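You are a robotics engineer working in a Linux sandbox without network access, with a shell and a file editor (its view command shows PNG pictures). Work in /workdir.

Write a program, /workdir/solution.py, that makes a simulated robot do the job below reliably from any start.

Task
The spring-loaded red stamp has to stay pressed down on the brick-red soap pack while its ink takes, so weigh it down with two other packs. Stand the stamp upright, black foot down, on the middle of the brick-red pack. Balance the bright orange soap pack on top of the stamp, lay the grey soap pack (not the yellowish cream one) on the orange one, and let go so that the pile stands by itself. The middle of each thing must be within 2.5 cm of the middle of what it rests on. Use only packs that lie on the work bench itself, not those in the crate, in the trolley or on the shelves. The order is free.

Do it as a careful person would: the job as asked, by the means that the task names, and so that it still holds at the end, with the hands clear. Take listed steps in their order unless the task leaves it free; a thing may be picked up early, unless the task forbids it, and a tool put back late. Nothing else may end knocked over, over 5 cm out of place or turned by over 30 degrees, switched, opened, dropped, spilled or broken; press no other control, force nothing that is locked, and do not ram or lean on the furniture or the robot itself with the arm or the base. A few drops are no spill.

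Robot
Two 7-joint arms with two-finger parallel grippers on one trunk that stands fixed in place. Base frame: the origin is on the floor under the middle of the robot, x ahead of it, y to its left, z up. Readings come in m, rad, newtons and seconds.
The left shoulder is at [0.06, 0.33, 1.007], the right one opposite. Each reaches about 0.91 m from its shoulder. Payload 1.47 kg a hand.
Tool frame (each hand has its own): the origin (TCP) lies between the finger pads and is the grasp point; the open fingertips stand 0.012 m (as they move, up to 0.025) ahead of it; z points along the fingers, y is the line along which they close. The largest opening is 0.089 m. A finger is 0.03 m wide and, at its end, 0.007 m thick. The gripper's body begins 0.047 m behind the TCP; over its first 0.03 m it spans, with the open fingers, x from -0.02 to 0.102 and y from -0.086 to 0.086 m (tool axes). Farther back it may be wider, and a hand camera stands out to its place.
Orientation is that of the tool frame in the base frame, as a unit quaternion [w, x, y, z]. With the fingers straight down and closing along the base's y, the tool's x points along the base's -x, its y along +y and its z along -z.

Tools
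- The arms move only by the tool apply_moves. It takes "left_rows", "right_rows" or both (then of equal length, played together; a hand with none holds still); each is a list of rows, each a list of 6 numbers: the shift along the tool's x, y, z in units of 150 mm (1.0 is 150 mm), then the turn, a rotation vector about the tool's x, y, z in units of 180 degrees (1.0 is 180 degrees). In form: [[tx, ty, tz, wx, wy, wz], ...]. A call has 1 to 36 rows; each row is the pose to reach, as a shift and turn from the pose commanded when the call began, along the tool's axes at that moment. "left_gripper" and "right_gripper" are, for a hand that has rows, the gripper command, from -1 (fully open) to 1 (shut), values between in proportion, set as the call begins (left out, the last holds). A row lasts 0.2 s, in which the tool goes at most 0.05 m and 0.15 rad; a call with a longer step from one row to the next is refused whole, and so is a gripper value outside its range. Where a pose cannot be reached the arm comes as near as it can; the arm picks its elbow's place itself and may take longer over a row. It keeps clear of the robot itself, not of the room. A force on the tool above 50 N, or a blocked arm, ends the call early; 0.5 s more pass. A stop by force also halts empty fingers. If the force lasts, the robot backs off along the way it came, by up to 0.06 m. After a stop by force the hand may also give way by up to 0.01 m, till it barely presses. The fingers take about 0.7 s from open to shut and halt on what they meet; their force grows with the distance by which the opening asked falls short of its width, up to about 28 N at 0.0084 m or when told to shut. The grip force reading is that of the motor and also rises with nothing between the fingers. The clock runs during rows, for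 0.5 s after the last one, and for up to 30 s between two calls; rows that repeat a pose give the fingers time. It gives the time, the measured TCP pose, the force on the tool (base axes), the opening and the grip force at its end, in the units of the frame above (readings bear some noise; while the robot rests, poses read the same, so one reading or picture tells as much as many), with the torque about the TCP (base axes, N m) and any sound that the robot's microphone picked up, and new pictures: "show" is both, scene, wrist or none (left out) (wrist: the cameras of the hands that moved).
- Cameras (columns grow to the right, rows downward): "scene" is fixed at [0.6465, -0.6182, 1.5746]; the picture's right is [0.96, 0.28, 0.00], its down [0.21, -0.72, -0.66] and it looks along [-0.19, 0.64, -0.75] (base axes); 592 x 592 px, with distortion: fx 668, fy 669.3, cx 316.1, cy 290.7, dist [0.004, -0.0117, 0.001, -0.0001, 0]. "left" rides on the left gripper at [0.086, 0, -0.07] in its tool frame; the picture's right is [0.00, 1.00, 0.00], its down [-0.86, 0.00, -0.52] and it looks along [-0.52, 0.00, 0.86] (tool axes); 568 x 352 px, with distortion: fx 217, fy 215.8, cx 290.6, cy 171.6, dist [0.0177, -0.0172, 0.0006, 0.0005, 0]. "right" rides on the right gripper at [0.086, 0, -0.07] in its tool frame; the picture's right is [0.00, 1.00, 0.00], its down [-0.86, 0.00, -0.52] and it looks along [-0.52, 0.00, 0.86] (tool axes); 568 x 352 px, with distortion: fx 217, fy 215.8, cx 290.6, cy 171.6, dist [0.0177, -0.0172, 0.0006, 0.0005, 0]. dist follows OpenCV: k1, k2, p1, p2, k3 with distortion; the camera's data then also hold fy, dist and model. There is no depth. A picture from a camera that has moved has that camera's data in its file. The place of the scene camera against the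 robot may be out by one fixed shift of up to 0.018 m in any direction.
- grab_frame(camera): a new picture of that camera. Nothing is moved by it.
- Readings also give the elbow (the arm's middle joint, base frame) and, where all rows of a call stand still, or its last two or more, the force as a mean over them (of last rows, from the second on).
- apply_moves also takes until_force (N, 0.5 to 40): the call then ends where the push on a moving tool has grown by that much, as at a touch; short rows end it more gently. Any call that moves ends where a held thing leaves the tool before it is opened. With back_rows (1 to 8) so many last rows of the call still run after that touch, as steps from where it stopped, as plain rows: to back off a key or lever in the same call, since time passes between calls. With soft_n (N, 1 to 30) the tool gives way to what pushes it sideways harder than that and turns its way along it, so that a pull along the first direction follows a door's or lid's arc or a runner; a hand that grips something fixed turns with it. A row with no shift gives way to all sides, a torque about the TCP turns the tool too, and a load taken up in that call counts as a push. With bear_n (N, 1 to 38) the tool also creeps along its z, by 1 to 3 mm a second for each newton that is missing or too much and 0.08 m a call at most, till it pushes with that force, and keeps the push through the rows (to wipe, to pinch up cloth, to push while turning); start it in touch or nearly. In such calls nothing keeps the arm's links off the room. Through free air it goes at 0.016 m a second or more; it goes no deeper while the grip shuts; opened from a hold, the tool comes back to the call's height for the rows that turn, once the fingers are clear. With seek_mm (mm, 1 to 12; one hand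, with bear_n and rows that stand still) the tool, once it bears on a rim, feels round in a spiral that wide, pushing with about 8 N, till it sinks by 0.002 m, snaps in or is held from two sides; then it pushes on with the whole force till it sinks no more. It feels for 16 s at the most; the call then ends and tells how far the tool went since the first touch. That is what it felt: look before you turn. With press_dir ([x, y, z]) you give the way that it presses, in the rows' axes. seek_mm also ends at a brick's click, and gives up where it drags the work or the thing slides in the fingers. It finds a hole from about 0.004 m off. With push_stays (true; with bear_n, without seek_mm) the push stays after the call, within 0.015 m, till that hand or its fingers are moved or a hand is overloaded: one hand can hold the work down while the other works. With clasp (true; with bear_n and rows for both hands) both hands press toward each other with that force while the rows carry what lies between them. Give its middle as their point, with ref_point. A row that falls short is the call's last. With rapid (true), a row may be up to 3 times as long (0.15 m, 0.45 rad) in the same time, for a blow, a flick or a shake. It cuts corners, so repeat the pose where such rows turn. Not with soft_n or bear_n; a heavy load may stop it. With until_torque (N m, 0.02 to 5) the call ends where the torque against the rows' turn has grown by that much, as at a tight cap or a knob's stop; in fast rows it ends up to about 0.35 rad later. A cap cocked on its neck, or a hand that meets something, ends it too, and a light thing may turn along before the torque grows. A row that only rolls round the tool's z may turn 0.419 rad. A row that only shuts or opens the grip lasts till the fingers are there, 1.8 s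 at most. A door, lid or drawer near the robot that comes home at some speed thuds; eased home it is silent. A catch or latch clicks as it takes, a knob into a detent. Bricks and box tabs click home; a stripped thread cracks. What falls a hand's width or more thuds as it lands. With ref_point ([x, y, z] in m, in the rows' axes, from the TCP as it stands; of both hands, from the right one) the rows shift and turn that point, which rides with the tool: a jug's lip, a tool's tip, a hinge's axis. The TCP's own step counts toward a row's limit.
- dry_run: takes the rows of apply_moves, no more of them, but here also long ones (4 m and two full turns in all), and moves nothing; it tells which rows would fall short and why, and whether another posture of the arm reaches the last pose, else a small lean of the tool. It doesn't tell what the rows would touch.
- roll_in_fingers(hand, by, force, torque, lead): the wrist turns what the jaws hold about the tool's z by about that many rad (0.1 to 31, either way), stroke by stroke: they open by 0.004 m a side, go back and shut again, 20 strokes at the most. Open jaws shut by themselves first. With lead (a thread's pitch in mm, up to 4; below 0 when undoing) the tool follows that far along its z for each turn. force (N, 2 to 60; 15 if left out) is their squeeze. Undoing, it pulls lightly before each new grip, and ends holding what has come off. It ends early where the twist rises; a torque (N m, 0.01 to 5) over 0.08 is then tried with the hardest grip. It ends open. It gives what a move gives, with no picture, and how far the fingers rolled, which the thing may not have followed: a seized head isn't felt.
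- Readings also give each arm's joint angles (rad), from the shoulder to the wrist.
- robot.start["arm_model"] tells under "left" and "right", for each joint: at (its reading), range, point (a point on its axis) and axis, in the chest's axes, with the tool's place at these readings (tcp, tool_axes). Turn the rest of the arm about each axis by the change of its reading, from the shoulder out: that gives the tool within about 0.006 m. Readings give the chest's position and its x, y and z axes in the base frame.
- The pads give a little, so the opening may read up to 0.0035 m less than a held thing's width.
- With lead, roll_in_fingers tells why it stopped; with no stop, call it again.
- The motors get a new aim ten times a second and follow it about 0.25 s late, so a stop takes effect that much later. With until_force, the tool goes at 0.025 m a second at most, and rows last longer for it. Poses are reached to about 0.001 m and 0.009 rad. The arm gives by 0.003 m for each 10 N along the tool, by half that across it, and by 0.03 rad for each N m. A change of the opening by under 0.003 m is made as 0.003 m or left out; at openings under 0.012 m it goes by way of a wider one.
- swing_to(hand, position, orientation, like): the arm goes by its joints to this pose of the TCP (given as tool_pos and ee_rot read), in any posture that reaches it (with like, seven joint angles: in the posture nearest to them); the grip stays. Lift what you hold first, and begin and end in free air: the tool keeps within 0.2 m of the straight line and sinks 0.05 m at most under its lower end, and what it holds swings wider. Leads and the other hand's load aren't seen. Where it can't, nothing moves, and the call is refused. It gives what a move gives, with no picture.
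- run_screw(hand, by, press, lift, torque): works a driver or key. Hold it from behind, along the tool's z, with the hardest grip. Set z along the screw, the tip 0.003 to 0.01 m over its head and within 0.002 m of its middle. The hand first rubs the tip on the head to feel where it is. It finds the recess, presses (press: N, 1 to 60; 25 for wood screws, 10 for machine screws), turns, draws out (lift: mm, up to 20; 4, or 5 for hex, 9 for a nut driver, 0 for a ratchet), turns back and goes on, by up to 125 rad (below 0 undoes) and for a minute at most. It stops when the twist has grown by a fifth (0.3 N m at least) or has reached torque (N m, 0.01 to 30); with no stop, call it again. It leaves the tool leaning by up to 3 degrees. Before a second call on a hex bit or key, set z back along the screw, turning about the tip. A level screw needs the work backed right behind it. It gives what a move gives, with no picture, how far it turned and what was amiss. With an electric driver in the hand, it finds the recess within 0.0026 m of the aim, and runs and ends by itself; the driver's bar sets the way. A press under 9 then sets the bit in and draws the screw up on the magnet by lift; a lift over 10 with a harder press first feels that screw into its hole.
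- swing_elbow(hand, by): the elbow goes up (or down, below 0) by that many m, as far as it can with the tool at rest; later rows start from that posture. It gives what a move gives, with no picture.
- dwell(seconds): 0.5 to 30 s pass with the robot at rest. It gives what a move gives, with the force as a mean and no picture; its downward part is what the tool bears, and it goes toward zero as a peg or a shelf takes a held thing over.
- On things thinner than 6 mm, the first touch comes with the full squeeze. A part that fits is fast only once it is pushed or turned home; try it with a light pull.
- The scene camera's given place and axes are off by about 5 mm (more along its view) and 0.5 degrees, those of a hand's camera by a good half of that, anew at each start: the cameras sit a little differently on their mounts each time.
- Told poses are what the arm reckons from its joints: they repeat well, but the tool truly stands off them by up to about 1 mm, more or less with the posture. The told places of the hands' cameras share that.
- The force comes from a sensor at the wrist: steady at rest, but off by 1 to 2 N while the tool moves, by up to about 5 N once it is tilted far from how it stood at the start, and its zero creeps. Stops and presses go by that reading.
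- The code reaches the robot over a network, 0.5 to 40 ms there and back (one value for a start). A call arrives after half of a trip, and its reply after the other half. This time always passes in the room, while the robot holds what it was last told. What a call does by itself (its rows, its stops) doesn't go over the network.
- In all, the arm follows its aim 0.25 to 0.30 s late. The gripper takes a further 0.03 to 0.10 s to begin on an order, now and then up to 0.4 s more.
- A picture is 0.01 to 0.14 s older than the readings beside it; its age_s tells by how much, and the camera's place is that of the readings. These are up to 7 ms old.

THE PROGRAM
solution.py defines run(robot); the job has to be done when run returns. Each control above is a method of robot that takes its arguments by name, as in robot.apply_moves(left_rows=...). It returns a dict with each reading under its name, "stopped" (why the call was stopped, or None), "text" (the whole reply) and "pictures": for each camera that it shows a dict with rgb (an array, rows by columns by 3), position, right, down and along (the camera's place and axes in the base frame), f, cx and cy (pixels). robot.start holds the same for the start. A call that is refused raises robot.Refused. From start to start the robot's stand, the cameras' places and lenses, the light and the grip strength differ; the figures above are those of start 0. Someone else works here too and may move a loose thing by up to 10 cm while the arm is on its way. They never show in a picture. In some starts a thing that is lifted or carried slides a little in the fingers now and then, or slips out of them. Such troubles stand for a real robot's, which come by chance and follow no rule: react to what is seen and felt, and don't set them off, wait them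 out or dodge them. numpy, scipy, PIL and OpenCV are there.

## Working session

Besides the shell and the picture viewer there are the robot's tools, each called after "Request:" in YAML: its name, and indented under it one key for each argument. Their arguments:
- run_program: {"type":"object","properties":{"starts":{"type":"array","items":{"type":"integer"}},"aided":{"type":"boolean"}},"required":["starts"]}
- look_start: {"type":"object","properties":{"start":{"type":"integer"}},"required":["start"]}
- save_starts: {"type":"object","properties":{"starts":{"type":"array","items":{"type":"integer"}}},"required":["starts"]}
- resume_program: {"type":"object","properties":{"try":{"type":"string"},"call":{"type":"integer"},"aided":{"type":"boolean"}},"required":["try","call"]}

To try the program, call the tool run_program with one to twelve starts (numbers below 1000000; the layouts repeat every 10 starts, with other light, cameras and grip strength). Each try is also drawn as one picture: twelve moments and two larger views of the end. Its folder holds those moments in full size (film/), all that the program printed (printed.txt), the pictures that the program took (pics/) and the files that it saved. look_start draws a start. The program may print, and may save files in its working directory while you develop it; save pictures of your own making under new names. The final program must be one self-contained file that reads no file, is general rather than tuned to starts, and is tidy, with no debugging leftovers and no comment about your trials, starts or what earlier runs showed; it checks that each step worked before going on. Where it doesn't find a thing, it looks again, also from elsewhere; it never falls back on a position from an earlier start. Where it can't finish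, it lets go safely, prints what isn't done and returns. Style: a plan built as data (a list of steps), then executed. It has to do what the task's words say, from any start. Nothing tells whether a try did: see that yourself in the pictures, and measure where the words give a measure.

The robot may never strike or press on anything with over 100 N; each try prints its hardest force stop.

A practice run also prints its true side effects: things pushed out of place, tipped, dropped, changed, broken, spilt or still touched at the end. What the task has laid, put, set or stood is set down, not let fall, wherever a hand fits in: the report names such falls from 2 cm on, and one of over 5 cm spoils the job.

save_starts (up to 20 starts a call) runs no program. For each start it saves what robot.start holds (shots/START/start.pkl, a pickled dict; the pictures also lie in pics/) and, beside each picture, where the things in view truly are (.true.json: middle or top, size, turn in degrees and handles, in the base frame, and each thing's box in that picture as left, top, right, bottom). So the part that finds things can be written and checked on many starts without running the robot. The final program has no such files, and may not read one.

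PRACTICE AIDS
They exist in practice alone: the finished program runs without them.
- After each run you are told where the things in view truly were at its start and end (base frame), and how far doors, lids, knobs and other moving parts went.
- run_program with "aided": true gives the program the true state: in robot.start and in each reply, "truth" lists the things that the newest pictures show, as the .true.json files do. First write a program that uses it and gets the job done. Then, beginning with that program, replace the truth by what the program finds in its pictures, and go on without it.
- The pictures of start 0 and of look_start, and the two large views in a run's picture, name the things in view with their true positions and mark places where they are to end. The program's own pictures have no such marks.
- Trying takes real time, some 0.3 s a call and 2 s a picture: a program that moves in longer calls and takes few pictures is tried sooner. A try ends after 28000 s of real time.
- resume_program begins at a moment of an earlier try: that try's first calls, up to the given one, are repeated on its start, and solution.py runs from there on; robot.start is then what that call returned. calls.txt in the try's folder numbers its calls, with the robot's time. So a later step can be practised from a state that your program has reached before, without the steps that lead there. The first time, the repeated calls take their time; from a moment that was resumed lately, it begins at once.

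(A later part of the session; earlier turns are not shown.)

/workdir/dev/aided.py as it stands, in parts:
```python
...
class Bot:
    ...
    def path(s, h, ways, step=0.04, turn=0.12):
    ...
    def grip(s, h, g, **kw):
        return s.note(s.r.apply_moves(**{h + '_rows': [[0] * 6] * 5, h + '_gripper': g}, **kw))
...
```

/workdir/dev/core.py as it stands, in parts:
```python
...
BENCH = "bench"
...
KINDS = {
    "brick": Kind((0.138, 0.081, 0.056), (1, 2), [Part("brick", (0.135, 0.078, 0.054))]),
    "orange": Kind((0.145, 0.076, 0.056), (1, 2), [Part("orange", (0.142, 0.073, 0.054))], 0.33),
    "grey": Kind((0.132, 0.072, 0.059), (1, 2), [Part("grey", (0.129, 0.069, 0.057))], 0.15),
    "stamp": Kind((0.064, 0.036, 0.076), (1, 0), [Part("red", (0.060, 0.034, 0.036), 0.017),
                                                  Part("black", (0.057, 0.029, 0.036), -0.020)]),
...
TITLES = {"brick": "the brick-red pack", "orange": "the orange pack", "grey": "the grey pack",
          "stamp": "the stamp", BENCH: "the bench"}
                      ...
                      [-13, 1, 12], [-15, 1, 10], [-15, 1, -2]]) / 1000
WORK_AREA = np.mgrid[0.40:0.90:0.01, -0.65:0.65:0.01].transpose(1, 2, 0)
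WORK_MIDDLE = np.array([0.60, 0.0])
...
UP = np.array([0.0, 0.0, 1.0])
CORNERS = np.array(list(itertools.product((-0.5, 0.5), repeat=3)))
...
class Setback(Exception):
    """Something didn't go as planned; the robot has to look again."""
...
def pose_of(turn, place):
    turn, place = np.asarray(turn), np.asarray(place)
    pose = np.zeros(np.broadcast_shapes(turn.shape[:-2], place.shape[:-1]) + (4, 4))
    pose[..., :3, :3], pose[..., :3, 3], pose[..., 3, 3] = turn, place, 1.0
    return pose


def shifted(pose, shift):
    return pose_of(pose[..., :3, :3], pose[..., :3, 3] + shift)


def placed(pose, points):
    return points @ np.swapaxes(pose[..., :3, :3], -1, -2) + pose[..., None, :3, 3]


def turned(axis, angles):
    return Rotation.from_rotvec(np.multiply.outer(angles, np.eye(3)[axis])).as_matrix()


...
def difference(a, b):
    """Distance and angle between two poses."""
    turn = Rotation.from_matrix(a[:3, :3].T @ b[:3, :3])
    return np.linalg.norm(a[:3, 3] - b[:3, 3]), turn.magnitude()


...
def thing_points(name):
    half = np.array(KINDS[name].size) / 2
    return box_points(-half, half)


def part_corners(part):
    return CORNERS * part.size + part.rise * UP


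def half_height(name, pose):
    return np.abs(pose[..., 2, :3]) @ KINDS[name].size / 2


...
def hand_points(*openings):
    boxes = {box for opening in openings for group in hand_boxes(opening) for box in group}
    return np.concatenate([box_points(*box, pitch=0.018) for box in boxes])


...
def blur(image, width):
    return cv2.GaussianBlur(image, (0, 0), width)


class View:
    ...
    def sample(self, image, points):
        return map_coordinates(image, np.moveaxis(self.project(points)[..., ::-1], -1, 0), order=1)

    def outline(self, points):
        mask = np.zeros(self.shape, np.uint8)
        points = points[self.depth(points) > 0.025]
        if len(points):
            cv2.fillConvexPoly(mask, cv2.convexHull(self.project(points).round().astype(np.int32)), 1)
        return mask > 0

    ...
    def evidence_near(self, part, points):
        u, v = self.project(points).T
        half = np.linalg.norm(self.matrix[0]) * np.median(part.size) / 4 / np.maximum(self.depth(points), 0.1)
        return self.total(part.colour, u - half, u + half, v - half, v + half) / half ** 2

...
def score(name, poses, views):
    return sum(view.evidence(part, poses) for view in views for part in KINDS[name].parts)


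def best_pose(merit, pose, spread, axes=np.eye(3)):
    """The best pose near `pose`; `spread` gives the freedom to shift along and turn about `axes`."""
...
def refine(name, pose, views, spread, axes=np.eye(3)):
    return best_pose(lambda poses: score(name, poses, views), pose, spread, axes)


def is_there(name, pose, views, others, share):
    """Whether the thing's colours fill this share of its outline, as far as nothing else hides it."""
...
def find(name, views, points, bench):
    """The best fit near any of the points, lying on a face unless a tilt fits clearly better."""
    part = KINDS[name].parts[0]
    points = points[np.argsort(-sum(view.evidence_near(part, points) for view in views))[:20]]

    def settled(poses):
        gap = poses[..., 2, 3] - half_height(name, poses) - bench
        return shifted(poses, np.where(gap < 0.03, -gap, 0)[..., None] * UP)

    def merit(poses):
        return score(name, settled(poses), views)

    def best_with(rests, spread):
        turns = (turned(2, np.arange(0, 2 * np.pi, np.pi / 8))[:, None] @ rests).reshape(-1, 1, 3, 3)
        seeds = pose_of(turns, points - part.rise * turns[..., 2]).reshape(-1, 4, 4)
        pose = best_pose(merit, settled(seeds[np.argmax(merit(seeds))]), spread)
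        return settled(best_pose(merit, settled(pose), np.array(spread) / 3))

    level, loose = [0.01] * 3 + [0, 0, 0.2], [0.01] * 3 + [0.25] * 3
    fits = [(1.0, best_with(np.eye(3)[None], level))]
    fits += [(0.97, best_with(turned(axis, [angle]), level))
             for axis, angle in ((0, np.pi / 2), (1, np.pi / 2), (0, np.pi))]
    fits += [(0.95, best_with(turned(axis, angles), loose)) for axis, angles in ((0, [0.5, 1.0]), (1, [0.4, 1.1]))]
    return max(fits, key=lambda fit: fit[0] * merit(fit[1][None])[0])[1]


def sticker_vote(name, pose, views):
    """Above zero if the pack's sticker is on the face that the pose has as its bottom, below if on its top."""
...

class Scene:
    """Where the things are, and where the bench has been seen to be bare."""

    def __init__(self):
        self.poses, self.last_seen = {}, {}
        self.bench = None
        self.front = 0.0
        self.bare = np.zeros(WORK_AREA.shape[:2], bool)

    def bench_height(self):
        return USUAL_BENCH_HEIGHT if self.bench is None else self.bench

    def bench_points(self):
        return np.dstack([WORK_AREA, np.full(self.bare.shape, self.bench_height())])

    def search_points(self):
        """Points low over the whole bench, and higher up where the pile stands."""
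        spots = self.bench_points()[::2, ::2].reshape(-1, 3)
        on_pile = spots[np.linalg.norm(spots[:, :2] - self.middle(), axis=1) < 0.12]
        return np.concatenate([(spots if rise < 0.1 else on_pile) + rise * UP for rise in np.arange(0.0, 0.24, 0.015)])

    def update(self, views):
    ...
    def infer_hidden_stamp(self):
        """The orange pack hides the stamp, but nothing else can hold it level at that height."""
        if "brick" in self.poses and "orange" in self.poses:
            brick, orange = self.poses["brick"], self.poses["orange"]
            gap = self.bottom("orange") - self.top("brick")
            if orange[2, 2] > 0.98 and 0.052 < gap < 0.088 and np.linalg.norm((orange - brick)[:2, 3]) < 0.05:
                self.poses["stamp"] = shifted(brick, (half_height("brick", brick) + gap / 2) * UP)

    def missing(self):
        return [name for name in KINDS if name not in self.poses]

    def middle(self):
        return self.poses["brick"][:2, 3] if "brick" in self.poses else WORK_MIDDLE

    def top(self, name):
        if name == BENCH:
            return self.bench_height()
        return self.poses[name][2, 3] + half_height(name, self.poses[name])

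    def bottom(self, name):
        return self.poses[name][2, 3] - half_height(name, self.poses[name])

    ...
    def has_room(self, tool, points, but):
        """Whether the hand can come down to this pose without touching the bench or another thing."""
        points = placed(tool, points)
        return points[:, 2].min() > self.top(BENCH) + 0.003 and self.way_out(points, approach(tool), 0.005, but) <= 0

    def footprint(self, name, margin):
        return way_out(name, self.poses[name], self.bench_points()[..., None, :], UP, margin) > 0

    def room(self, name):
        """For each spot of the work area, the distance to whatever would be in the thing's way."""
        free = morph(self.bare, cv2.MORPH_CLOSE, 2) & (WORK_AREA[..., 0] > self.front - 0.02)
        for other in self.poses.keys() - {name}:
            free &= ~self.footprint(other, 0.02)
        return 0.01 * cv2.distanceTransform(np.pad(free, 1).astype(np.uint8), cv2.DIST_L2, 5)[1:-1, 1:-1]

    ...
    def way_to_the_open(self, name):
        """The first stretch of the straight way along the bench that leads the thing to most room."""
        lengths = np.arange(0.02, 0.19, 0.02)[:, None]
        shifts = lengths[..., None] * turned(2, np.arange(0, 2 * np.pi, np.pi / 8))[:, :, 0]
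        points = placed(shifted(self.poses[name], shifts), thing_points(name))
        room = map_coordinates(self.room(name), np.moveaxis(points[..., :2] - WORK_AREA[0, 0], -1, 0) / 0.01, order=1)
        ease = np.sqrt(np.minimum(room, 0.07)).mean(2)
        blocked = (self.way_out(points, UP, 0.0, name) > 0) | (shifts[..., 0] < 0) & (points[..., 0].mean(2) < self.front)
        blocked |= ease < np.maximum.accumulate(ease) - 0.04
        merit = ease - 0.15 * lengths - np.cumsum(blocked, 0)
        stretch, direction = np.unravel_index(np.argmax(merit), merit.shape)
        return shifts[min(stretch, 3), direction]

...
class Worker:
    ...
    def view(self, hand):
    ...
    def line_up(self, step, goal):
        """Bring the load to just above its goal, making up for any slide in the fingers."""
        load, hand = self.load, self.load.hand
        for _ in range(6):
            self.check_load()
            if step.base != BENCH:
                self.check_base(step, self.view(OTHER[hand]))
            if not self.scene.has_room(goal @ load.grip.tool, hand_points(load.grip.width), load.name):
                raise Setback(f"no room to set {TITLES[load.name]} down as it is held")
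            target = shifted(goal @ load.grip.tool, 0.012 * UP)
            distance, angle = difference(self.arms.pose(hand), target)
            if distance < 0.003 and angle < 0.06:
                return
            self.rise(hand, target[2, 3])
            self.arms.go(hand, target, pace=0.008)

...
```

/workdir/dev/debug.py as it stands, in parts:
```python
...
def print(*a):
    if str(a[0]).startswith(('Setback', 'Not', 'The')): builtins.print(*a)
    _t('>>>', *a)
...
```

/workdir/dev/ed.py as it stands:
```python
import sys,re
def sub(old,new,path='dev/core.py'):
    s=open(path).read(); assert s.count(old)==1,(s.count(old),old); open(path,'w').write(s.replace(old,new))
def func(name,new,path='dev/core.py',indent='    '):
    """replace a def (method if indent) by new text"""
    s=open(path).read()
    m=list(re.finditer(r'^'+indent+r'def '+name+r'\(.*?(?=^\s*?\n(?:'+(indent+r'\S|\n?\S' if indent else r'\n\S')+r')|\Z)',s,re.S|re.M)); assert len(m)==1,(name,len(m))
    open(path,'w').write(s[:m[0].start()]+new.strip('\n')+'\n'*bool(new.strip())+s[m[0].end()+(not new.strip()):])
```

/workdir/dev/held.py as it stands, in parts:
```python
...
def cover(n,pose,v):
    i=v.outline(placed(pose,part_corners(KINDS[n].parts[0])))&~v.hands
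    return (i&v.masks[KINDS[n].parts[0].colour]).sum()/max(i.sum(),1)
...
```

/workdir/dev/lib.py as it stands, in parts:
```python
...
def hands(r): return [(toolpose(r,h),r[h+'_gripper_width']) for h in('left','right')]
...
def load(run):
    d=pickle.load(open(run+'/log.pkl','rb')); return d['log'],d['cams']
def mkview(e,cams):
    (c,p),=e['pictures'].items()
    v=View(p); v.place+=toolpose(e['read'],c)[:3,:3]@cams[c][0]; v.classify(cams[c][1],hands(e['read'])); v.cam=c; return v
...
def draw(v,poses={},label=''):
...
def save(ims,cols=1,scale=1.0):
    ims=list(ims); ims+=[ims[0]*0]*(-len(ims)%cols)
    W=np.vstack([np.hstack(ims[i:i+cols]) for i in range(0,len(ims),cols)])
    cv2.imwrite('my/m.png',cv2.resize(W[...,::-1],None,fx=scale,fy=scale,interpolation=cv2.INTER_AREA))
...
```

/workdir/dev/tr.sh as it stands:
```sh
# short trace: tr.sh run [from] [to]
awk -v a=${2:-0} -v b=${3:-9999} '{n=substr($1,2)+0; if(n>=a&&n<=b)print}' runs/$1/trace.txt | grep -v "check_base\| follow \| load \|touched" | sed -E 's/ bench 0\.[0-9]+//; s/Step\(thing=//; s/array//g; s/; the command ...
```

```bash
cd /workdir && bash dev/tr.sh 027_start11 117 200 | grep -v "survey 2\|Setting" | cut -c1-220; echo; bash dev/tr.sh 027_start13 140 220| grep -v "survey 2\|Setting" | cut -c1-180; echo; bash dev/tr.sh 027_start14 60 240 | grep -v "survey 2\|Setting" | cut -c1-180
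```

```text
[118 158s] INJECT drop
[119 160s] TRUE stamp [0.57, 0.001, 0.942] -> [0.563, -0.071, 0.882] -4.0 180
[119 160s] TRUE orange [0.571, 0.0, 1.002] -> [0.566, -0.133, 0.888] -108.0 90
[119 160s] >>> Setback: injected drop.
[131 182s] survey 4 3.2s brick ok | orange d[2.4 2.1 1.1] yaw 4 tilt 90/90 | grey d[ 1.7 -3. -5.4] yaw 49 tilt 0/90 MISSING ['stamp'] strays ['orange']
[137 197s] survey 6 5.4s brick ok | orange d[2.5 1.7 1.1] yaw 4 tilt 90/90 | grey d[ 1.5 -2.8 -5.4] yaw 45 tilt 0/90 | stamp d[ 332.3 -533. -12.9] yaw 88 tilt 90/180 strays ['orange', 'stamp']
[139 204s] choose 0.4s 'orange', base='bench') ('right', ([-13.6, 0. , -6.9]), ([57. , 77. , 32.8]))
[148 216s] TRUE stamp [0.563, -0.071, 0.882] -> [0.564, -0.067, 0.882] -4.0 180
[148 216s] stopped pick stopped in row 9 (right hand): the force on the tool changed by as much as was asked
[148 216s] >>> Setback: stopped in row 9 (right hand): the force on the tool changed by as much as was asked
[160 238s] survey 4 3.5s brick ok | orange d[2.2 3.5 1.1] yaw 5 tilt 90/90 | grey d[ 1.6 -0.6 1.1] yaw 48 tilt 90/90 MISSING ['stamp'] strays ['orange', 'grey']
[166 253s] survey 6 5.1s brick ok | orange d[2.6 3.2 1.1] yaw 5 tilt 90/90 | grey d[ 1.2 -1.7 -5.4] yaw 45 tilt 0/90 MISSING ['stamp'] strays ['orange']
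[172 270s] survey 8 6.3s brick ok | orange d[2.3 3.4 1.1] yaw 5 tilt 90/90 | grey d[ 0.5 -1. 1.1] yaw 48 tilt 90/90 MISSING ['stamp'] strays ['orange', 'grey']
[174 278s] choose 0.2s 'orange', base='bench') ('right', ([-13.4, 0. , -6.9]), ([57. , 77. , 32.8]))
[183 290s] stopped pick stopped in row 9 (right hand): the force on the tool changed by as much as was asked
[183 290s] >>> Setback: stopped in row 9 (right hand): the force on the tool changed by as much as was asked
[195 312s] survey 4 3.7s brick ok | orange d[2. 3.6 1.1] yaw 4 tilt 90/90 | grey d[ 0.7 -0.2 1.1] yaw 49 tilt 90/90 MISSING ['stamp'] strays ['orange', 'grey']

[150 207s] INJECT drop
[151 208s] TRUE stamp [0.622, -0.101, 0.942] -> [0.621, -0.1, 0.938] 0.0 0
[151 208s] TRUE orange [0.621, -0.101, 1.002] -> [0.622, -0.096, 0.998] 91.0 0
[151 208s] >>> Setback: injected drop.
[153 212s] >>> Setback: the left hand fell short of its aim.
[163 230s] survey 4 3.6s brick ok | orange ok | grey ok | stamp ok strays ['grey']
[165 235s] choose 0.1s 'grey', base='bench') ('right', ([-13.4, -0. , 20.6]), ([72. , 88.8, 25.7]))
[167 238s] track pick/inspect/follow grey 6.0 2
[174 243s] track pick/follow grey 5.0 2
[183 254s] TRUE stamp [0.621, -0.1, 0.938] -> [0.621, -0.1, 0.942] 0.0 0
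[183 254s] TRUE orange [0.622, -0.096, 0.998] -> [0.622, -0.096, 1.002] 91.0 0
[191 263s] goal [ 610. -300. 878.9] up [0. 0. 1.]
[210 294s] survey 4 3.2s brick ok | orange ok | grey ok | stamp ok strays []
[212 299s] choose 0.0s 'grey', base='orange') ('right', ([ 0.5, -0. , 20.6]), ([72. , 88.8, 25.6]))

[62 101s] INJECT drop
[63 103s] >>> Setback: injected drop.
[76 127s] survey 4 3.1s brick ok | orange ok | grey ok | stamp ok strays ['stamp']
[78 132s] choose 0.6s 'stamp', base='bench') ('right', ([ 0. , 0. , 20.6]), ([37. , 57. , 16.2]))
[95 154s] stopped put/travel stopped in row 8 (right hand): the held thing left the tool
[95 154s] >>> Setback: stopped in row 8 (right hand): the held thing left the tool
[108 178s] survey 4 3.5s brick ok | orange ok | grey ok | stamp d[ 2. -0.2 5.6] yaw -0 tilt 85/90 strays ['stamp']
[110 184s] choose 0.3s 'stamp', base='bench') ('right', ([78. , 6.1, 0. ]), ([63. , 83. , 16.7]))
[132 215s] >>> Setback: no room to set the stamp down as it is held.
[138 227s] stopped let_go/put/travel stopped in row 4 (right hand): the held thing left the tool
[152 254s] survey 4 3.6s brick ok | orange ok | grey ok | stamp d[ 3.6 0.6 -1.4] yaw -2 tilt 90/90 strays ['stamp']
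[154 260s] choose 0.3s 'stamp', base='bench') ('right', ([145.1, -0. , -13.8]), ([63. , 83. , 8.5]))
[178 295s] >>> Setback: no room to set the stamp down as it is held.
[186 305s] stopped let_go stopped in row 9 (right hand): the force on the tool changed by as much as was asked
[200 330s] survey 4 4.0s brick ok | orange ok | grey ok | stamp ok strays []
[202 336s] choose 0.1s 'stamp', base='brick') ('right', ([ 0.4, 0. , 20.6]), ([37. , 57. , 16.2]))
```

View /workdir/runs/027_start11/film.png

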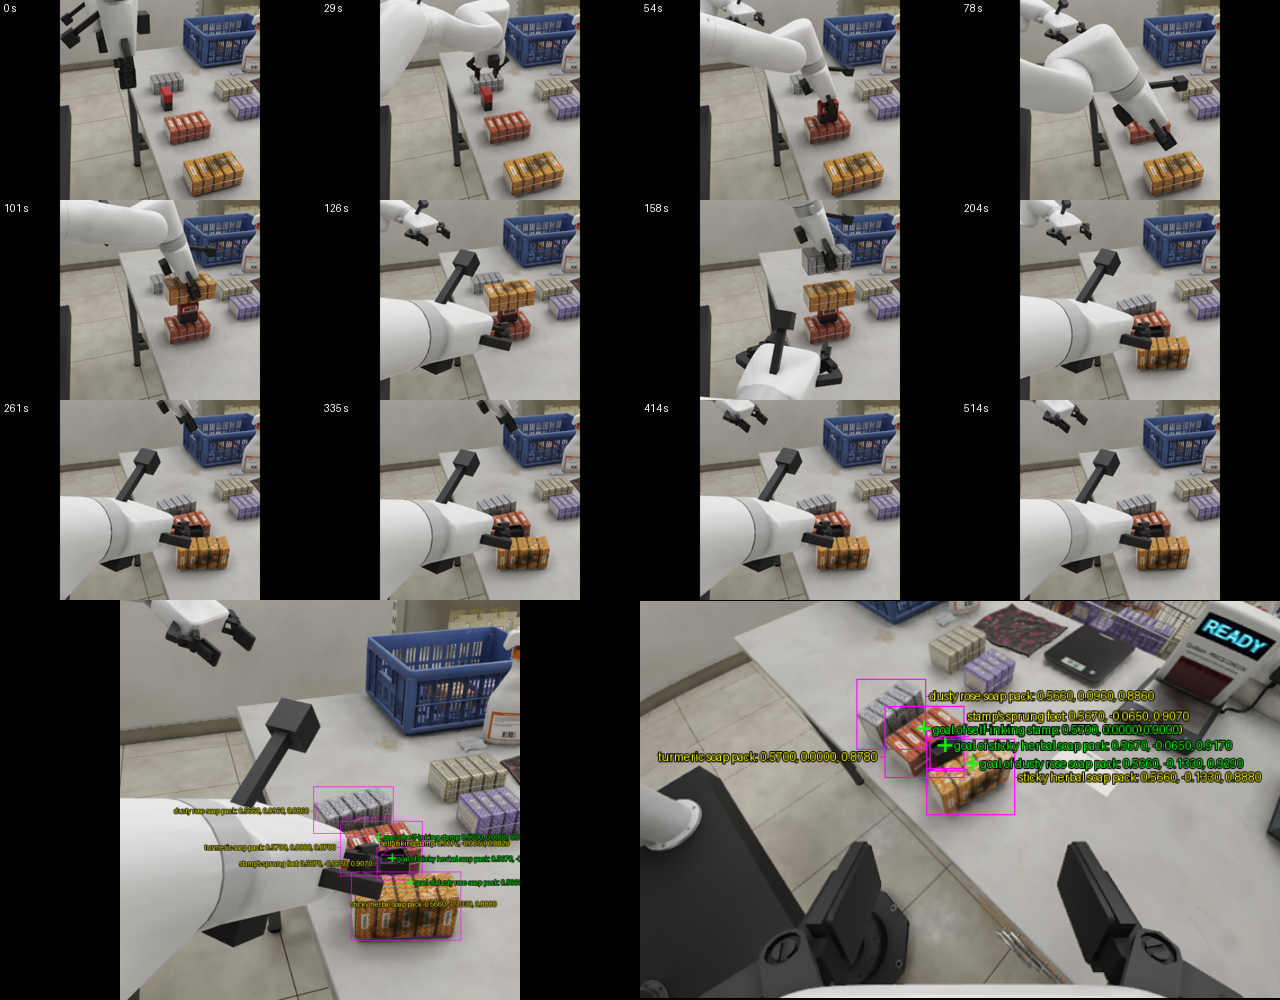

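```bash
cd /workdir && python3 - <<'E'
import sys; sys.path.insert(0,'dev')
from ed import *
sub("""    part = KINDS[name].parts[0]
    points = points[np.argsort(-sum(view.evidence_near(part, points) for view in views))[:20]]
""","""    parts = KINDS[name].parts
    likely = [points[np.argsort(-sum(view.evidence_near(part, points) for view in views))[:20]] for part in parts]
""")
sub("""        seeds = pose_of(turns, points - part.rise * turns[..., 2]).reshape(-1, 4, 4)
""","""        places = np.concatenate([spots - part.rise * turns[..., 2] for part, spots in zip(parts, likely)], 1)
        seeds = pose_of(turns, places).reshape(-1, 4, 4)
""")
sub("""            if not self.scene.has_room(goal @ load.grip.tool, hand_points(load.grip.width), load.name):
                raise Setback(f"no room to set {TITLES[load.name]} down as it is held")
            target = shifted(goal @ load.grip.tool, 0.012 * UP)
""","""            target = shifted(goal @ load.grip.tool, 0.012 * UP)
            if not self.scene.has_room(target, hand_points(load.grip.width), load.name):
                raise Setback(f"no room to set {TITLES[load.name]} down as it is held")
""")
E
cat > /tmp/st.py <<'E'
import sys; sys.path.insert(0,'dev')
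from lib import *
log,cams=load('runs/027_start11'); s=Scene(); s.update([mkview(e,cams) for e in log[:2]])
es=[e for e in log if 120<e['n']<138 and 'survey' in e['tag']]; vs=[mkview(e,cams) for e in es]
for v in vs: s.bare|=v.sample(v.bare.astype(float),s.bench_points())>.5
T=pose_of(turned(2,np.radians(-4))@turned(0,np.pi),[0.563,-0.071,0.888])
for k in (2,4,6):
    p=find('stamp',vs[:k],s.search_points(),s.bench); print(k,p[:3,3]*1000,p[2,2],score('stamp',p[None],vs[:k]),score('stamp',T[None],vs[:k]))
ims=[draw(v,{'stamp':T}) for v in vs]
b=cv2.resize(np.dstack([s.bare*255]*3).astype(np.uint8)[::-1,::-1],(1136,352),interpolation=0)
save(ims+[b],2,0.55)
E
python3 /tmp/st.py
```

```text
2 [ 651.8 -307.2 1107.5] 2.220446049250313e-16 [3613.8] [871.5]
4 [563.8 -50.  913.7] 2.220455008673383e-16 [2802.] [2687.3]
6 [564.7 -68.4 889.1] -1.0 [4131.3] [4048.9]
```

View /workdir/my/m.png

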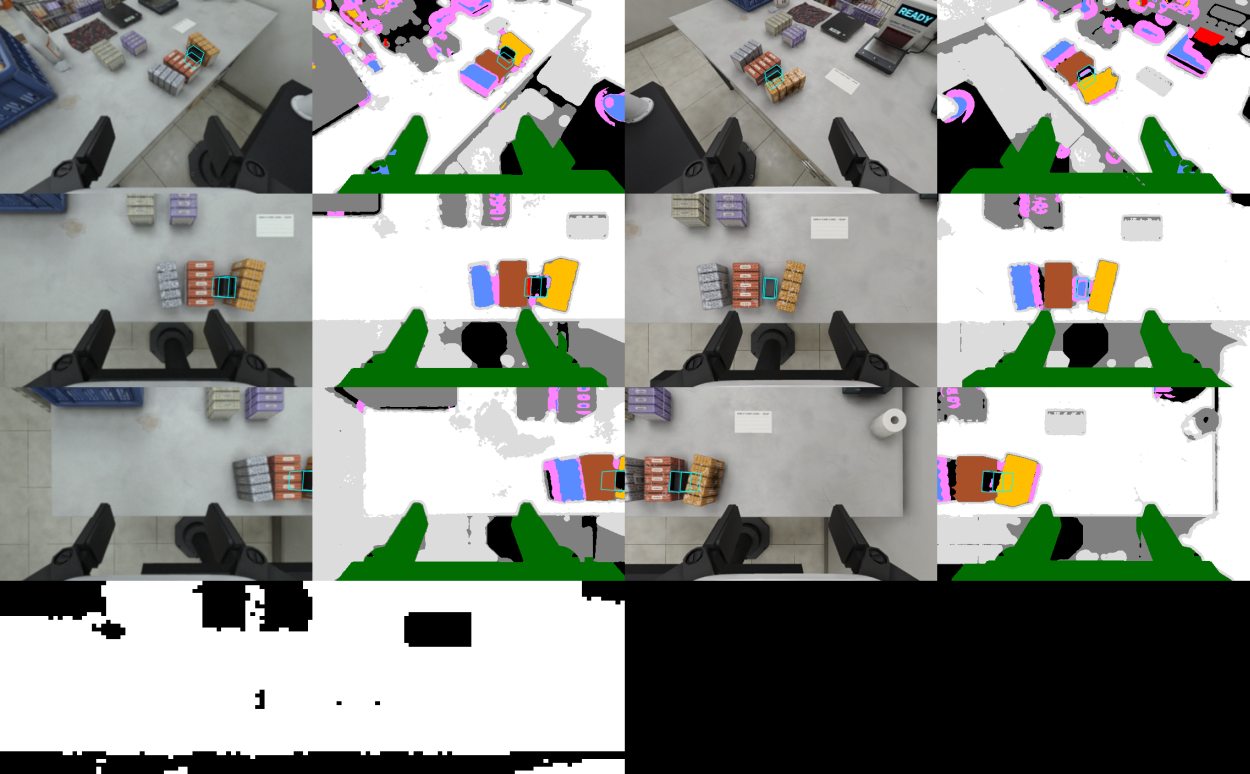

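```bash
cd /workdir && python3 - <<'E'
import sys; sys.path.insert(0,'dev')
from ed import *
func("find","",indent='')
func("floats","")
func("update",'''
    def settled(self, name, poses):
        """The poses, with those that are near the bench brought to rest on it."""
        gap = poses[..., 2, 3] - half_height(name, poses) - (self.bench or 0.0)
        return shifted(poses, np.where(gap < 0.03, -gap, 0)[..., None] * UP)

    def is_plausible(self, places):
        """Things lie low amid open bench, or on the pile; what looks like them elsewhere is something else."""
        openness = cv2.blur(self.bare.astype(float), (21, 21), borderType=cv2.BORDER_CONSTANT)
        rise = places[..., 2] - self.bench_height()
        on_pile = np.linalg.norm(places[..., :2] - self.middle(), axis=-1) < 0.12
        return (on_map(openness, places) > 0.35) & (rise < np.where(on_pile, 0.26, 0.1))

    def find(self, name, views):
        """The best fit, lying on a face unless a tilt fits clearly better."""
        parts = KINDS[name].parts
        points = self.bench_points()[::2, ::2].reshape(-1, 1, 3) + np.arange(0.0, 0.24, 0.015)[:, None] * UP
        points = points[self.is_plausible(points)]
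        likely = [points[np.argsort(-sum(view.evidence_near(part, points) for view in views))[:20]] for part in parts]

        def merit(poses):
            return score(name, self.settled(name, poses), views) * self.is_plausible(poses[:, :3, 3])

        def best_with(rests, spread):
            turns = (turned(2, np.arange(0, 2 * np.pi, np.pi / 8))[:, None] @ rests).reshape(-1, 1, 3, 3)
            places = np.concatenate([spots - part.rise * turns[..., 2] for part, spots in zip(parts, likely)], 1)
            seeds = pose_of(turns, places).reshape(-1, 4, 4)
            pose = self.settled(name, seeds[np.argmax(merit(seeds))])
            for scale in (1.0, 0.33):
                pose = self.settled(name, best_pose(merit, pose, scale * np.array(spread)))
            return pose

        level, loose = [0.01] * 3 + [0, 0, 0.2], [0.01] * 3 + [0.25] * 3
        fits = [(1.0, best_with(np.eye(3)[None], level))]
        fits += [(0.97, best_with(turned(axis, [angle]), level))
                 for axis, angle in ((0, np.pi / 2), (1, np.pi / 2), (0, np.pi))]
        fits += [(0.95, best_with(turned(axis, angles), loose)) for axis, angles in ((0, [0.5, 1.0]), (1, [0.4, 1.1]))]
        return max(fits, key=lambda fit: fit[0] * merit(fit[1][None])[0])[1]

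    def update(self, views):
        self.last_seen.update(self.poses)
        for view in views:
            self.bare |= view.sample(view.bare.astype(float), self.bench_points()) > 0.5
        fits = {name: self.find(name, views) for name in KINDS}
        self.poses = {name: self.facing(name, pose, views) for name, pose in fits.items()
                      if is_there(name, pose, views, fits, share=0.48)}
        self.infer_hidden_stamp()
        if self.bench is None and not self.missing():
            self.bench = np.median([self.bottom(name) for name in KINDS])
            self.front = min(placed(pose, thing_points(name))[:, 0].min() for name, pose in self.poses.items())
        for name in self.poses:
            self.bare |= self.footprint(name, 0.02)
''')
func("search_points","")
func("facing",'''
    def facing(self, name, pose, views):
        """A pack's box fits either way up; on the bench, its sticker or else its last pose decides."""
        if not KINDS[name].sticker:
            return pose
        both_ways = [pose, pose @ pose_of(turned(0, np.pi), np.zeros(3))]
        if pose[2, 3] - half_height(name, pose) > self.top(BENCH) + 0.03:
            return max(both_ways, key=lambda way: way[2, 2])
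        before = self.last_seen.get(name, np.eye(4))[:3, 2]
        return max(both_ways, key=lambda way: 0.5 * way[:3, 2] @ before + sticker_vote(name, way, views))
''')
sub("""        room = map_coordinates(self.room(name), np.moveaxis(points[..., :2] - WORK_AREA[0, 0], -1, 0) / 0.01, order=1)
        ease = np.sqrt(np.minimum(room, 0.07)).mean(2)
""","""        ease = np.sqrt(np.minimum(on_map(self.room(name), points), 0.07)).mean(2)
""")
sub("""class Scene:
""",'''def on_map(values, points):
    """Values given all over the work area, read at the points."""
    return map_coordinates(values, np.moveaxis(points[..., :2] - WORK_AREA[0, 0], -1, 0) / 0.01, order=1)


class Scene:
''')
sub("""        return self.poses["brick"][:2, 3] if "brick" in self.poses else WORK_MIDDLE
""","""        brick = self.poses.get("brick", self.last_seen.get("brick"))
        return WORK_MIDDLE if brick is None else brick[:2, 3]
""")
E
grep -n "^def track" -B6 dev/core.py | head -12
export OMP_NUM_THREADS=1 OPENBLAS_NUM_THREADS=1; (python3 dev/evalsurv.py 027_start11 027_start13 027_start14 015_start5 015_start0 016_start12 > /tmp/a1 2>&1 &  python3 dev/evalsurv.py 013_start1 013_start3 013_start6 013_start7 012_start0 012_start2 012_start4 012_start5 027_start15 016_start8 > /tmp/a2 2>&1; wait); cut -c1-170 /tmp/a1 /tmp/a2
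```

```text
408-        in_sight = view.sample(view.cover[kind.parts[0].colour], points).mean() ** 4
409-        area = max(abs(sight[2]) - kind.size[2] / 2, 0) / np.linalg.norm(sight) ** 3
410-        vote -= side * area * in_sight * (np.clip(contrast / kind.sticker, 0, 1) - 0.55)
411-    return vote
412-
413-
414:def track(name, pose, views):
027_start11 125 2 grey [ 2.  -2.2 -5.4] tilt 0/90 z 0.886
027_start11 130 4 grey [ 1.7 -3.  -5.4] tilt 0/90 z 0.886 | stamp MISSING/180
027_start11 136 6 grey [ 1.5 -2.8 -5.4] tilt 0/90 z 0.886 | stamp MISSING/180
027_start11 154 2 brick [ 0.6  8.1 20. ] tilt 17/0 z 0.878 | grey [ 1.5 -1.4 -5.4] tilt 0/90 z 0.886
027_start11 159 4 stamp MISSING/180
027_start11 165 6 grey [ 1.2 -1.7 -5.4] tilt 0/90 z 0.886 | stamp MISSING/180
027_start11 171 8 stamp MISSING/180
027_start11 189 2 brick [ 0.1  7.1 21.6] tilt 19/0 z 0.878 | grey [ 1.8 -2.  -5.4] tilt 0/90 z 0.886
027_start11 194 4 stamp MISSING/180
027_start11 200 6 stamp MISSING/180
027_start11 206 8 stamp MISSING/180
027_start11 224 2 grey [ 1.1 -1.3 -5.4] tilt 0/90 z 0.886
027_start11 229 4 grey [ 1.1 -2.3 -5.4] tilt 0/90 z 0.886 | stamp MISSING/180
027_start11 247 2 brick [ 0.5  4.3 19.1] tilt 16/0 z 0.878 | grey [ 1.6 -2.2 -5.4] tilt 0/90 z 0.886
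027_start11 252 4 stamp MISSING/180
027_start11 258 6 grey [ 1.3 -2.1 -5.4] tilt 0/90 z 0.886 | stamp MISSING/180
027_start11 276 2 brick [ 0.6  6.5 22.7] tilt 20/0 z 0.878 | grey [ 1.8 -2.6 -5.4] tilt 0/90 z 0.886
027_start11 281 4 grey [ 2.1 -2.7 -5.4] tilt 0/90 z 0.886 | stamp MISSING/180
027_start11 287 6 grey [ 1.8 -2.8 -5.4] tilt 0/90 z 0.886 | stamp MISSING/180
027_start11 293 8 grey [ 0.8 -1.1 -5.4] tilt 0/90 z 0.886 | stamp MISSING/180
027_start13 251 2 grey [11.  -1.5  3.2] tilt 0/0 z 1.055
027_start14 102 2 stamp [-0.7 -1.7 10.1] tilt 80/90 z 0.868
027_start14 194 2 stamp MISSING/0
027_start14 333 2 grey [10.7  0.9  1.3] tilt 0/0 z 1.055
015_start5 182 2 grey [ 288.2 -488.2   68.9] tilt 27/180 z 0.879
015_start5 235 2 grey [18.6  4.2 -1.7] tilt 0/180 z 1.055
015_start5 240 4 grey [ 1.1  0.9 -5.5] tilt 0/180 z 1.055
27 of 80
013_start3 162 2 stamp [ 2.3 -1.   8.2] tilt 0/0 z 0.938
012_start0 143 2 grey [8.1 1.3 5. ] tilt 0/0 z 1.055
012_start2 119 2 grey [-8.4  0.2  1.4] tilt 0/0 z 0.879 | stamp [8.  0.2 5.2] tilt 0/0 z 0.942
012_start5 144 2 grey [9.4 0.5 2.5] tilt 0/0 z 1.055
027_start15 74 2 orange [ 1.7  4.  16.5] tilt 15/180 z 0.878
027_start15 261 2 grey [10.6 -0.5  1.8] tilt 0/0 z 1.055
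016_start8 68 2 stamp [-4.   0.9 12.2] tilt 100/90 z 0.868
016_start8 99 2 stamp [-4.6  1.1 12.1] tilt 102/90 z 0.868
016_start8 336 2 stamp [ 4.7 -1.7  8.3] tilt 0/0 z 0.938
9 of 75
```

```bash
cd /workdir && python3 - <<'E'
import sys; sys.path.insert(0,'dev')
from ed import *
func("is_there",'''
def is_there(name, pose, views, others, share):
    """Whether the thing's colours fill this share of its outline, as far as nothing else hides it."""
    boxes = [(part, placed(pose, part_corners(part))) for part in KINDS[name].parts]
    boxes += [(None, placed(other_pose, CORNERS * KINDS[other].size)) for other, other_pose in others.items()
              if other != name and difference(other_pose, pose)[0] > 0.03]
    found = expected = 0
    for view in views:
        hidden = view.hands.copy()
        for part, corners in sorted(boxes, key=lambda box: np.linalg.norm(box[1].mean(0) - view.place)):
            inside = view.outline(corners) & ~hidden
            hidden |= inside
            if part:
                found += view.cover[part.colour][inside].sum()
                expected += inside.sum()
    return found > max(share * expected, 80)
''',indent='')
E
cat > dev/ratio.py <<'E'
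import sys; sys.path.insert(0,'dev')
from lib import *
import collections
R=collections.defaultdict(list); O=[]
for r in sys.argv[1:]:
    log,cams=load('runs/'+r); groups=[]
    for i,e in enumerate(log):
        if 'survey' not in e['tag']: continue
        nxt=log[i+1] if i+1<len(log) else None
        if nxt is not None and nxt['n']==e['n']+1 and 'survey' in nxt['tag']: groups.append([])
        if groups: groups[-1].append(e)
    s=Scene(); s.bench=0.85 if r[:3]=='014' else None
    for gi,g in enumerate(groups):
        vs=[mkview(e,cams) for e in g[:4]]; tr={}
        for e in g[:4]: tr.update(e['truth'])
        if gi==0:
            s.update(vs[:2]); s2=Scene()
            for v in vs[:2]: s2.bare|=v.sample(v.bare.astype(float),s.bench_points())>.5
            op=cv2.blur(s2.bare.astype(float),(21,21),borderType=cv2.BORDER_CONSTANT)
            O.append([on_map(op,np.array([tr[n]['centre']]))[0] for n in KINDS])
        for n in ('grey','orange'):
            t=tr[n]
            if t['centre'][2]>0.895 or t['tilt'] not in (0,90,180): continue
            for k in range(2,len(vs)+1,2):
                sc=[]
                for rest in (np.eye(3),turned(0,np.pi/2)):
                    seeds=s.settled(n,pose_of(turned(2,np.arange(0,np.pi,.2))@rest,t['centre']))
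                    p=seeds[np.argmax(score(n,seeds,vs[:k]))]; p=refine(n,p,vs[:k],[.006,.006,0,0,0,.1]); sc.append(score(n,p[None],vs[:k])[0])
                R[n,t['tilt']==90,k].append(sc[1]/sc[0])
for k,x in sorted(R.items()): print(k,len(x),np.round(np.percentile(x,[0,10,50,90,100]),3).tolist())
print('openness',np.min(O,0)*100)
E
export OMP_NUM_THREADS=1 OPENBLAS_NUM_THREADS=1; (python3 dev/ratio.py 027_start11 027_start13 027_start14 015_start5 014_start1 016_start9 016_start11 > /tmp/a1 2>&1 &  python3 dev/ratio.py 013_start1 013_start3 013_start6 013_start7 012_start0 012_start2 012_start4 012_start5 027_start15 016_start8 016_start12 > /tmp/a2 2>&1; wait); cut -c1-170 /tmp/a1 /tmp/a2
```

```text
('grey', False, 2) 47 [0.831, 0.847, 0.875, 0.893, 0.944]
('grey', False, 4) 26 [0.849, 0.854, 0.883, 0.931, 0.948]
('grey', True, 2) 6 [1.005, 1.008, 1.016, 1.021, 1.021]
('grey', True, 4) 6 [1.017, 1.023, 1.032, 1.042, 1.045]
('orange', False, 2) 24 [0.77, 0.79, 0.853, 0.866, 0.881]
('orange', False, 4) 11 [0.843, 0.852, 0.873, 0.881, 0.912]
('orange', True, 2) 12 [1.051, 1.061, 1.073, 1.091, 1.104]
('orange', True, 4) 11 [1.037, 1.043, 1.082, 1.125, 1.131]
openness [36.3 38.9 46.5 36.3]
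('grey', False, 2) 56 [0.853, 0.861, 0.878, 0.91, 0.95]
('grey', False, 4) 23 [0.879, 0.895, 0.926, 0.939, 0.963]
('orange', False, 2) 35 [0.769, 0.811, 0.856, 0.882, 0.933]
('orange', False, 4) 13 [0.872, 0.881, 0.89, 0.925, 0.945]
openness [49.7 43.5 47.4 67.1]
```

```bash
cd /workdir && python3 - <<'E'
import sys; sys.path.insert(0,'dev')
from ed import *
sub("np.mgrid[0.40:0.90:0.01,","np.mgrid[0.40:0.85:0.01,")
sub("on_map(openness, places) > 0.35","on_map(openness, places) > 0.2")
s=open('dev/core.py').read()
a=s.index("        level, loose = [0.01] * 3 + [0, 0, 0.2]"); b=s.index("\n    def update(self, views)")
s=s[:a]+'''        def is_steady(pose):
            on_bench = pose[2, 3] - half_height(name, pose) < (self.bench or 0.0) + 0.001
            return pose[2, 2] > 0.9999 or on_bench and np.abs(pose[2, :3]).max() > 0.9999

        level, loose = [0.01] * 3 + [0, 0, 0.2], [0.01] * 3 + [0.25] * 3
        fits = [best_with(turned(axis, angles), spread) for axis, angles, spread in (
            (0, [0.0], level), (0, [np.pi / 2], level), (1, [np.pi / 2], level), (0, [np.pi], level),
            (0, [0.5, 1.0], loose), (1, [0.4, 1.1], loose))]
        return max(fits, key=lambda pose: merit(pose[None])[0] * (1.0 if is_steady(pose) else 0.95))
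'''+s[b:]
open('dev/core.py','w').write(s)
E
export OMP_NUM_THREADS=1 OPENBLAS_NUM_THREADS=1; (python3 dev/evalsurv.py 027_start11 027_start13 027_start14 015_start5 015_start0 016_start12 > /tmp/a1 2>&1 &  python3 dev/evalsurv.py 013_start1 013_start3 013_start6 013_start7 012_start0 012_start2 012_start4 012_start5 027_start15 016_start8 016_start11 > /tmp/a2 2>&1; wait); cat /tmp/a1 /tmp/a2 | grep -v " 2 " | cut -c1-170; tail -qn1 /tmp/a1 /tmp/a2
```

```text
027_start11 130 4 brick [2.  1.4 1.1] tilt 180/0 z 0.878
027_start11 159 4 brick [2.3 3.6 1.1] tilt 180/0 z 0.878 | stamp MISSING/180
027_start11 165 6 brick [2.2 3.3 1.1] tilt 180/0 z 0.878
027_start11 171 8 brick [2.1 3.  1.1] tilt 180/0 z 0.878
027_start11 200 6 brick [2.4 3.  1.1] tilt 180/0 z 0.878
027_start11 229 4 brick [2.3 2.6 1.1] tilt 180/0 z 0.878
027_start11 252 4 brick [2.4 2.9 1.1] tilt 180/0 z 0.878
027_start11 258 6 brick [2.1 3.  1.1] tilt 180/0 z 0.878
027_start11 281 4 brick [2.3 2.8 1.1] tilt 180/0 z 0.878
027_start11 293 8 brick [2.4 2.9 1.1] tilt 180/0 z 0.878
027_start13 162 4 brick [ 2.  -1.9 -0.7] tilt 180/0 z 0.878 | stamp [ 1.  -1.9 -6.4] tilt 180/0 z 0.938
027_start14 40 4 brick [ 3.7  0.2 -1.4] tilt 180/0 z 0.878
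027_start14 75 4 brick [ 3.3  0.  -1.4] tilt 180/0 z 0.878
015_start5 70 4 brick [ 1.4  0.6 -2. ] tilt 180/0 z 0.878
015_start5 157 4 brick [ 2.1 -1.3 -2. ] tilt 180/0 z 0.878 | stamp [ 2.1 -0.3 -9.5] tilt 180/0 z 0.942
015_start5 187 4 brick [ 2.1 -2.4 -2. ] tilt 180/0 z 0.878 | stamp [ 2.1 -1.4 -9.5] tilt 180/0 z 0.942
015_start5 193 6 brick [ 1.6 -0.3 -2. ] tilt 180/0 z 0.878 | stamp [ 1.6  0.7 -9.3] tilt 180/0 z 0.942
015_start5 240 4 grey [ 1.1  0.9 -5.5] tilt 0/180 z 1.055
015_start0 55 4 brick [1.8 0.6 0.3] tilt 180/0 z 0.878
015_start0 61 6 brick [1.8 0.6 0.3] tilt 180/0 z 0.878
36 of 80
012_start4 234 4 brick [ 1.9 -2.8  0.7] tilt 180/0 z 0.878 | stamp [ 1.9 -2.8 -7.8] tilt 180/0 z 0.942
027_start15 79 4 brick [ 1.8  0.4 -1.5] tilt 180/0 z 0.878
027_start15 123 4 brick [ 1.7 -1.4 -1.5] tilt 180/0 z 0.878
027_start15 168 4 brick [ 1.9 -1.3 -1.5] tilt 180/0 z 0.878
016_start8 38 4 brick [ 2.2 -0.3  1.7] tilt 180/0 z 0.878
016_start8 157 4 brick [2.1 0.1 1.7] tilt 180/0 z 0.878
016_start8 204 4 brick [2.  0.3 1.7] tilt 180/0 z 0.878
016_start11 130 4 brick [ 3.3 -2.8  1.1] tilt 180/0 z 0.878 | stamp [ 3.3 -3.8 -7.6] tilt 180/0 z 0.942
016_start11 206 4 brick [ 3.4 -2.2  1.1] tilt 180/0 z 0.878 | stamp [ 3.4 -3.2 -8. ] tilt 180/0 z 0.942
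016_start11 259 4 brick [ 3.2 -2.8  1.1] tilt 180/0 z 0.878 | stamp [ 3.2 -3.8 -7.5] tilt 180/0 z 0.942
016_start11 322 4 brick [ 3.1 -2.5  1.1] tilt 180/0 z 0.878 | stamp [ 3.1 -3.5 -8.1] tilt 180/0 z 0.942
016_start11 328 6 brick [ 3.3 -0.1  1.1] tilt 180/0 z 0.878 | stamp [ 3.3 -1.1 -7.9] tilt 180/0 z 0.942
016_start11 334 8 brick [3.  0.1 1.1] tilt 180/0 z 0.878 | stamp [ 3.  -0.9 -7.9] tilt 180/0 z 0.942
016_start11 362 6 brick [ 2.9 -0.2  1.1] tilt 180/0 z 0.878 | stamp [ 2.9 -1.2 -7.6] tilt 180/0 z 0.942
016_start11 484 4 brick [ 3.1 -2.2  1.1] tilt 180/0 z 0.878 | stamp [ 3.1 -3.2 -7.7] tilt 180/0 z 0.942
35 of 106
36 of 80
35 of 106
```

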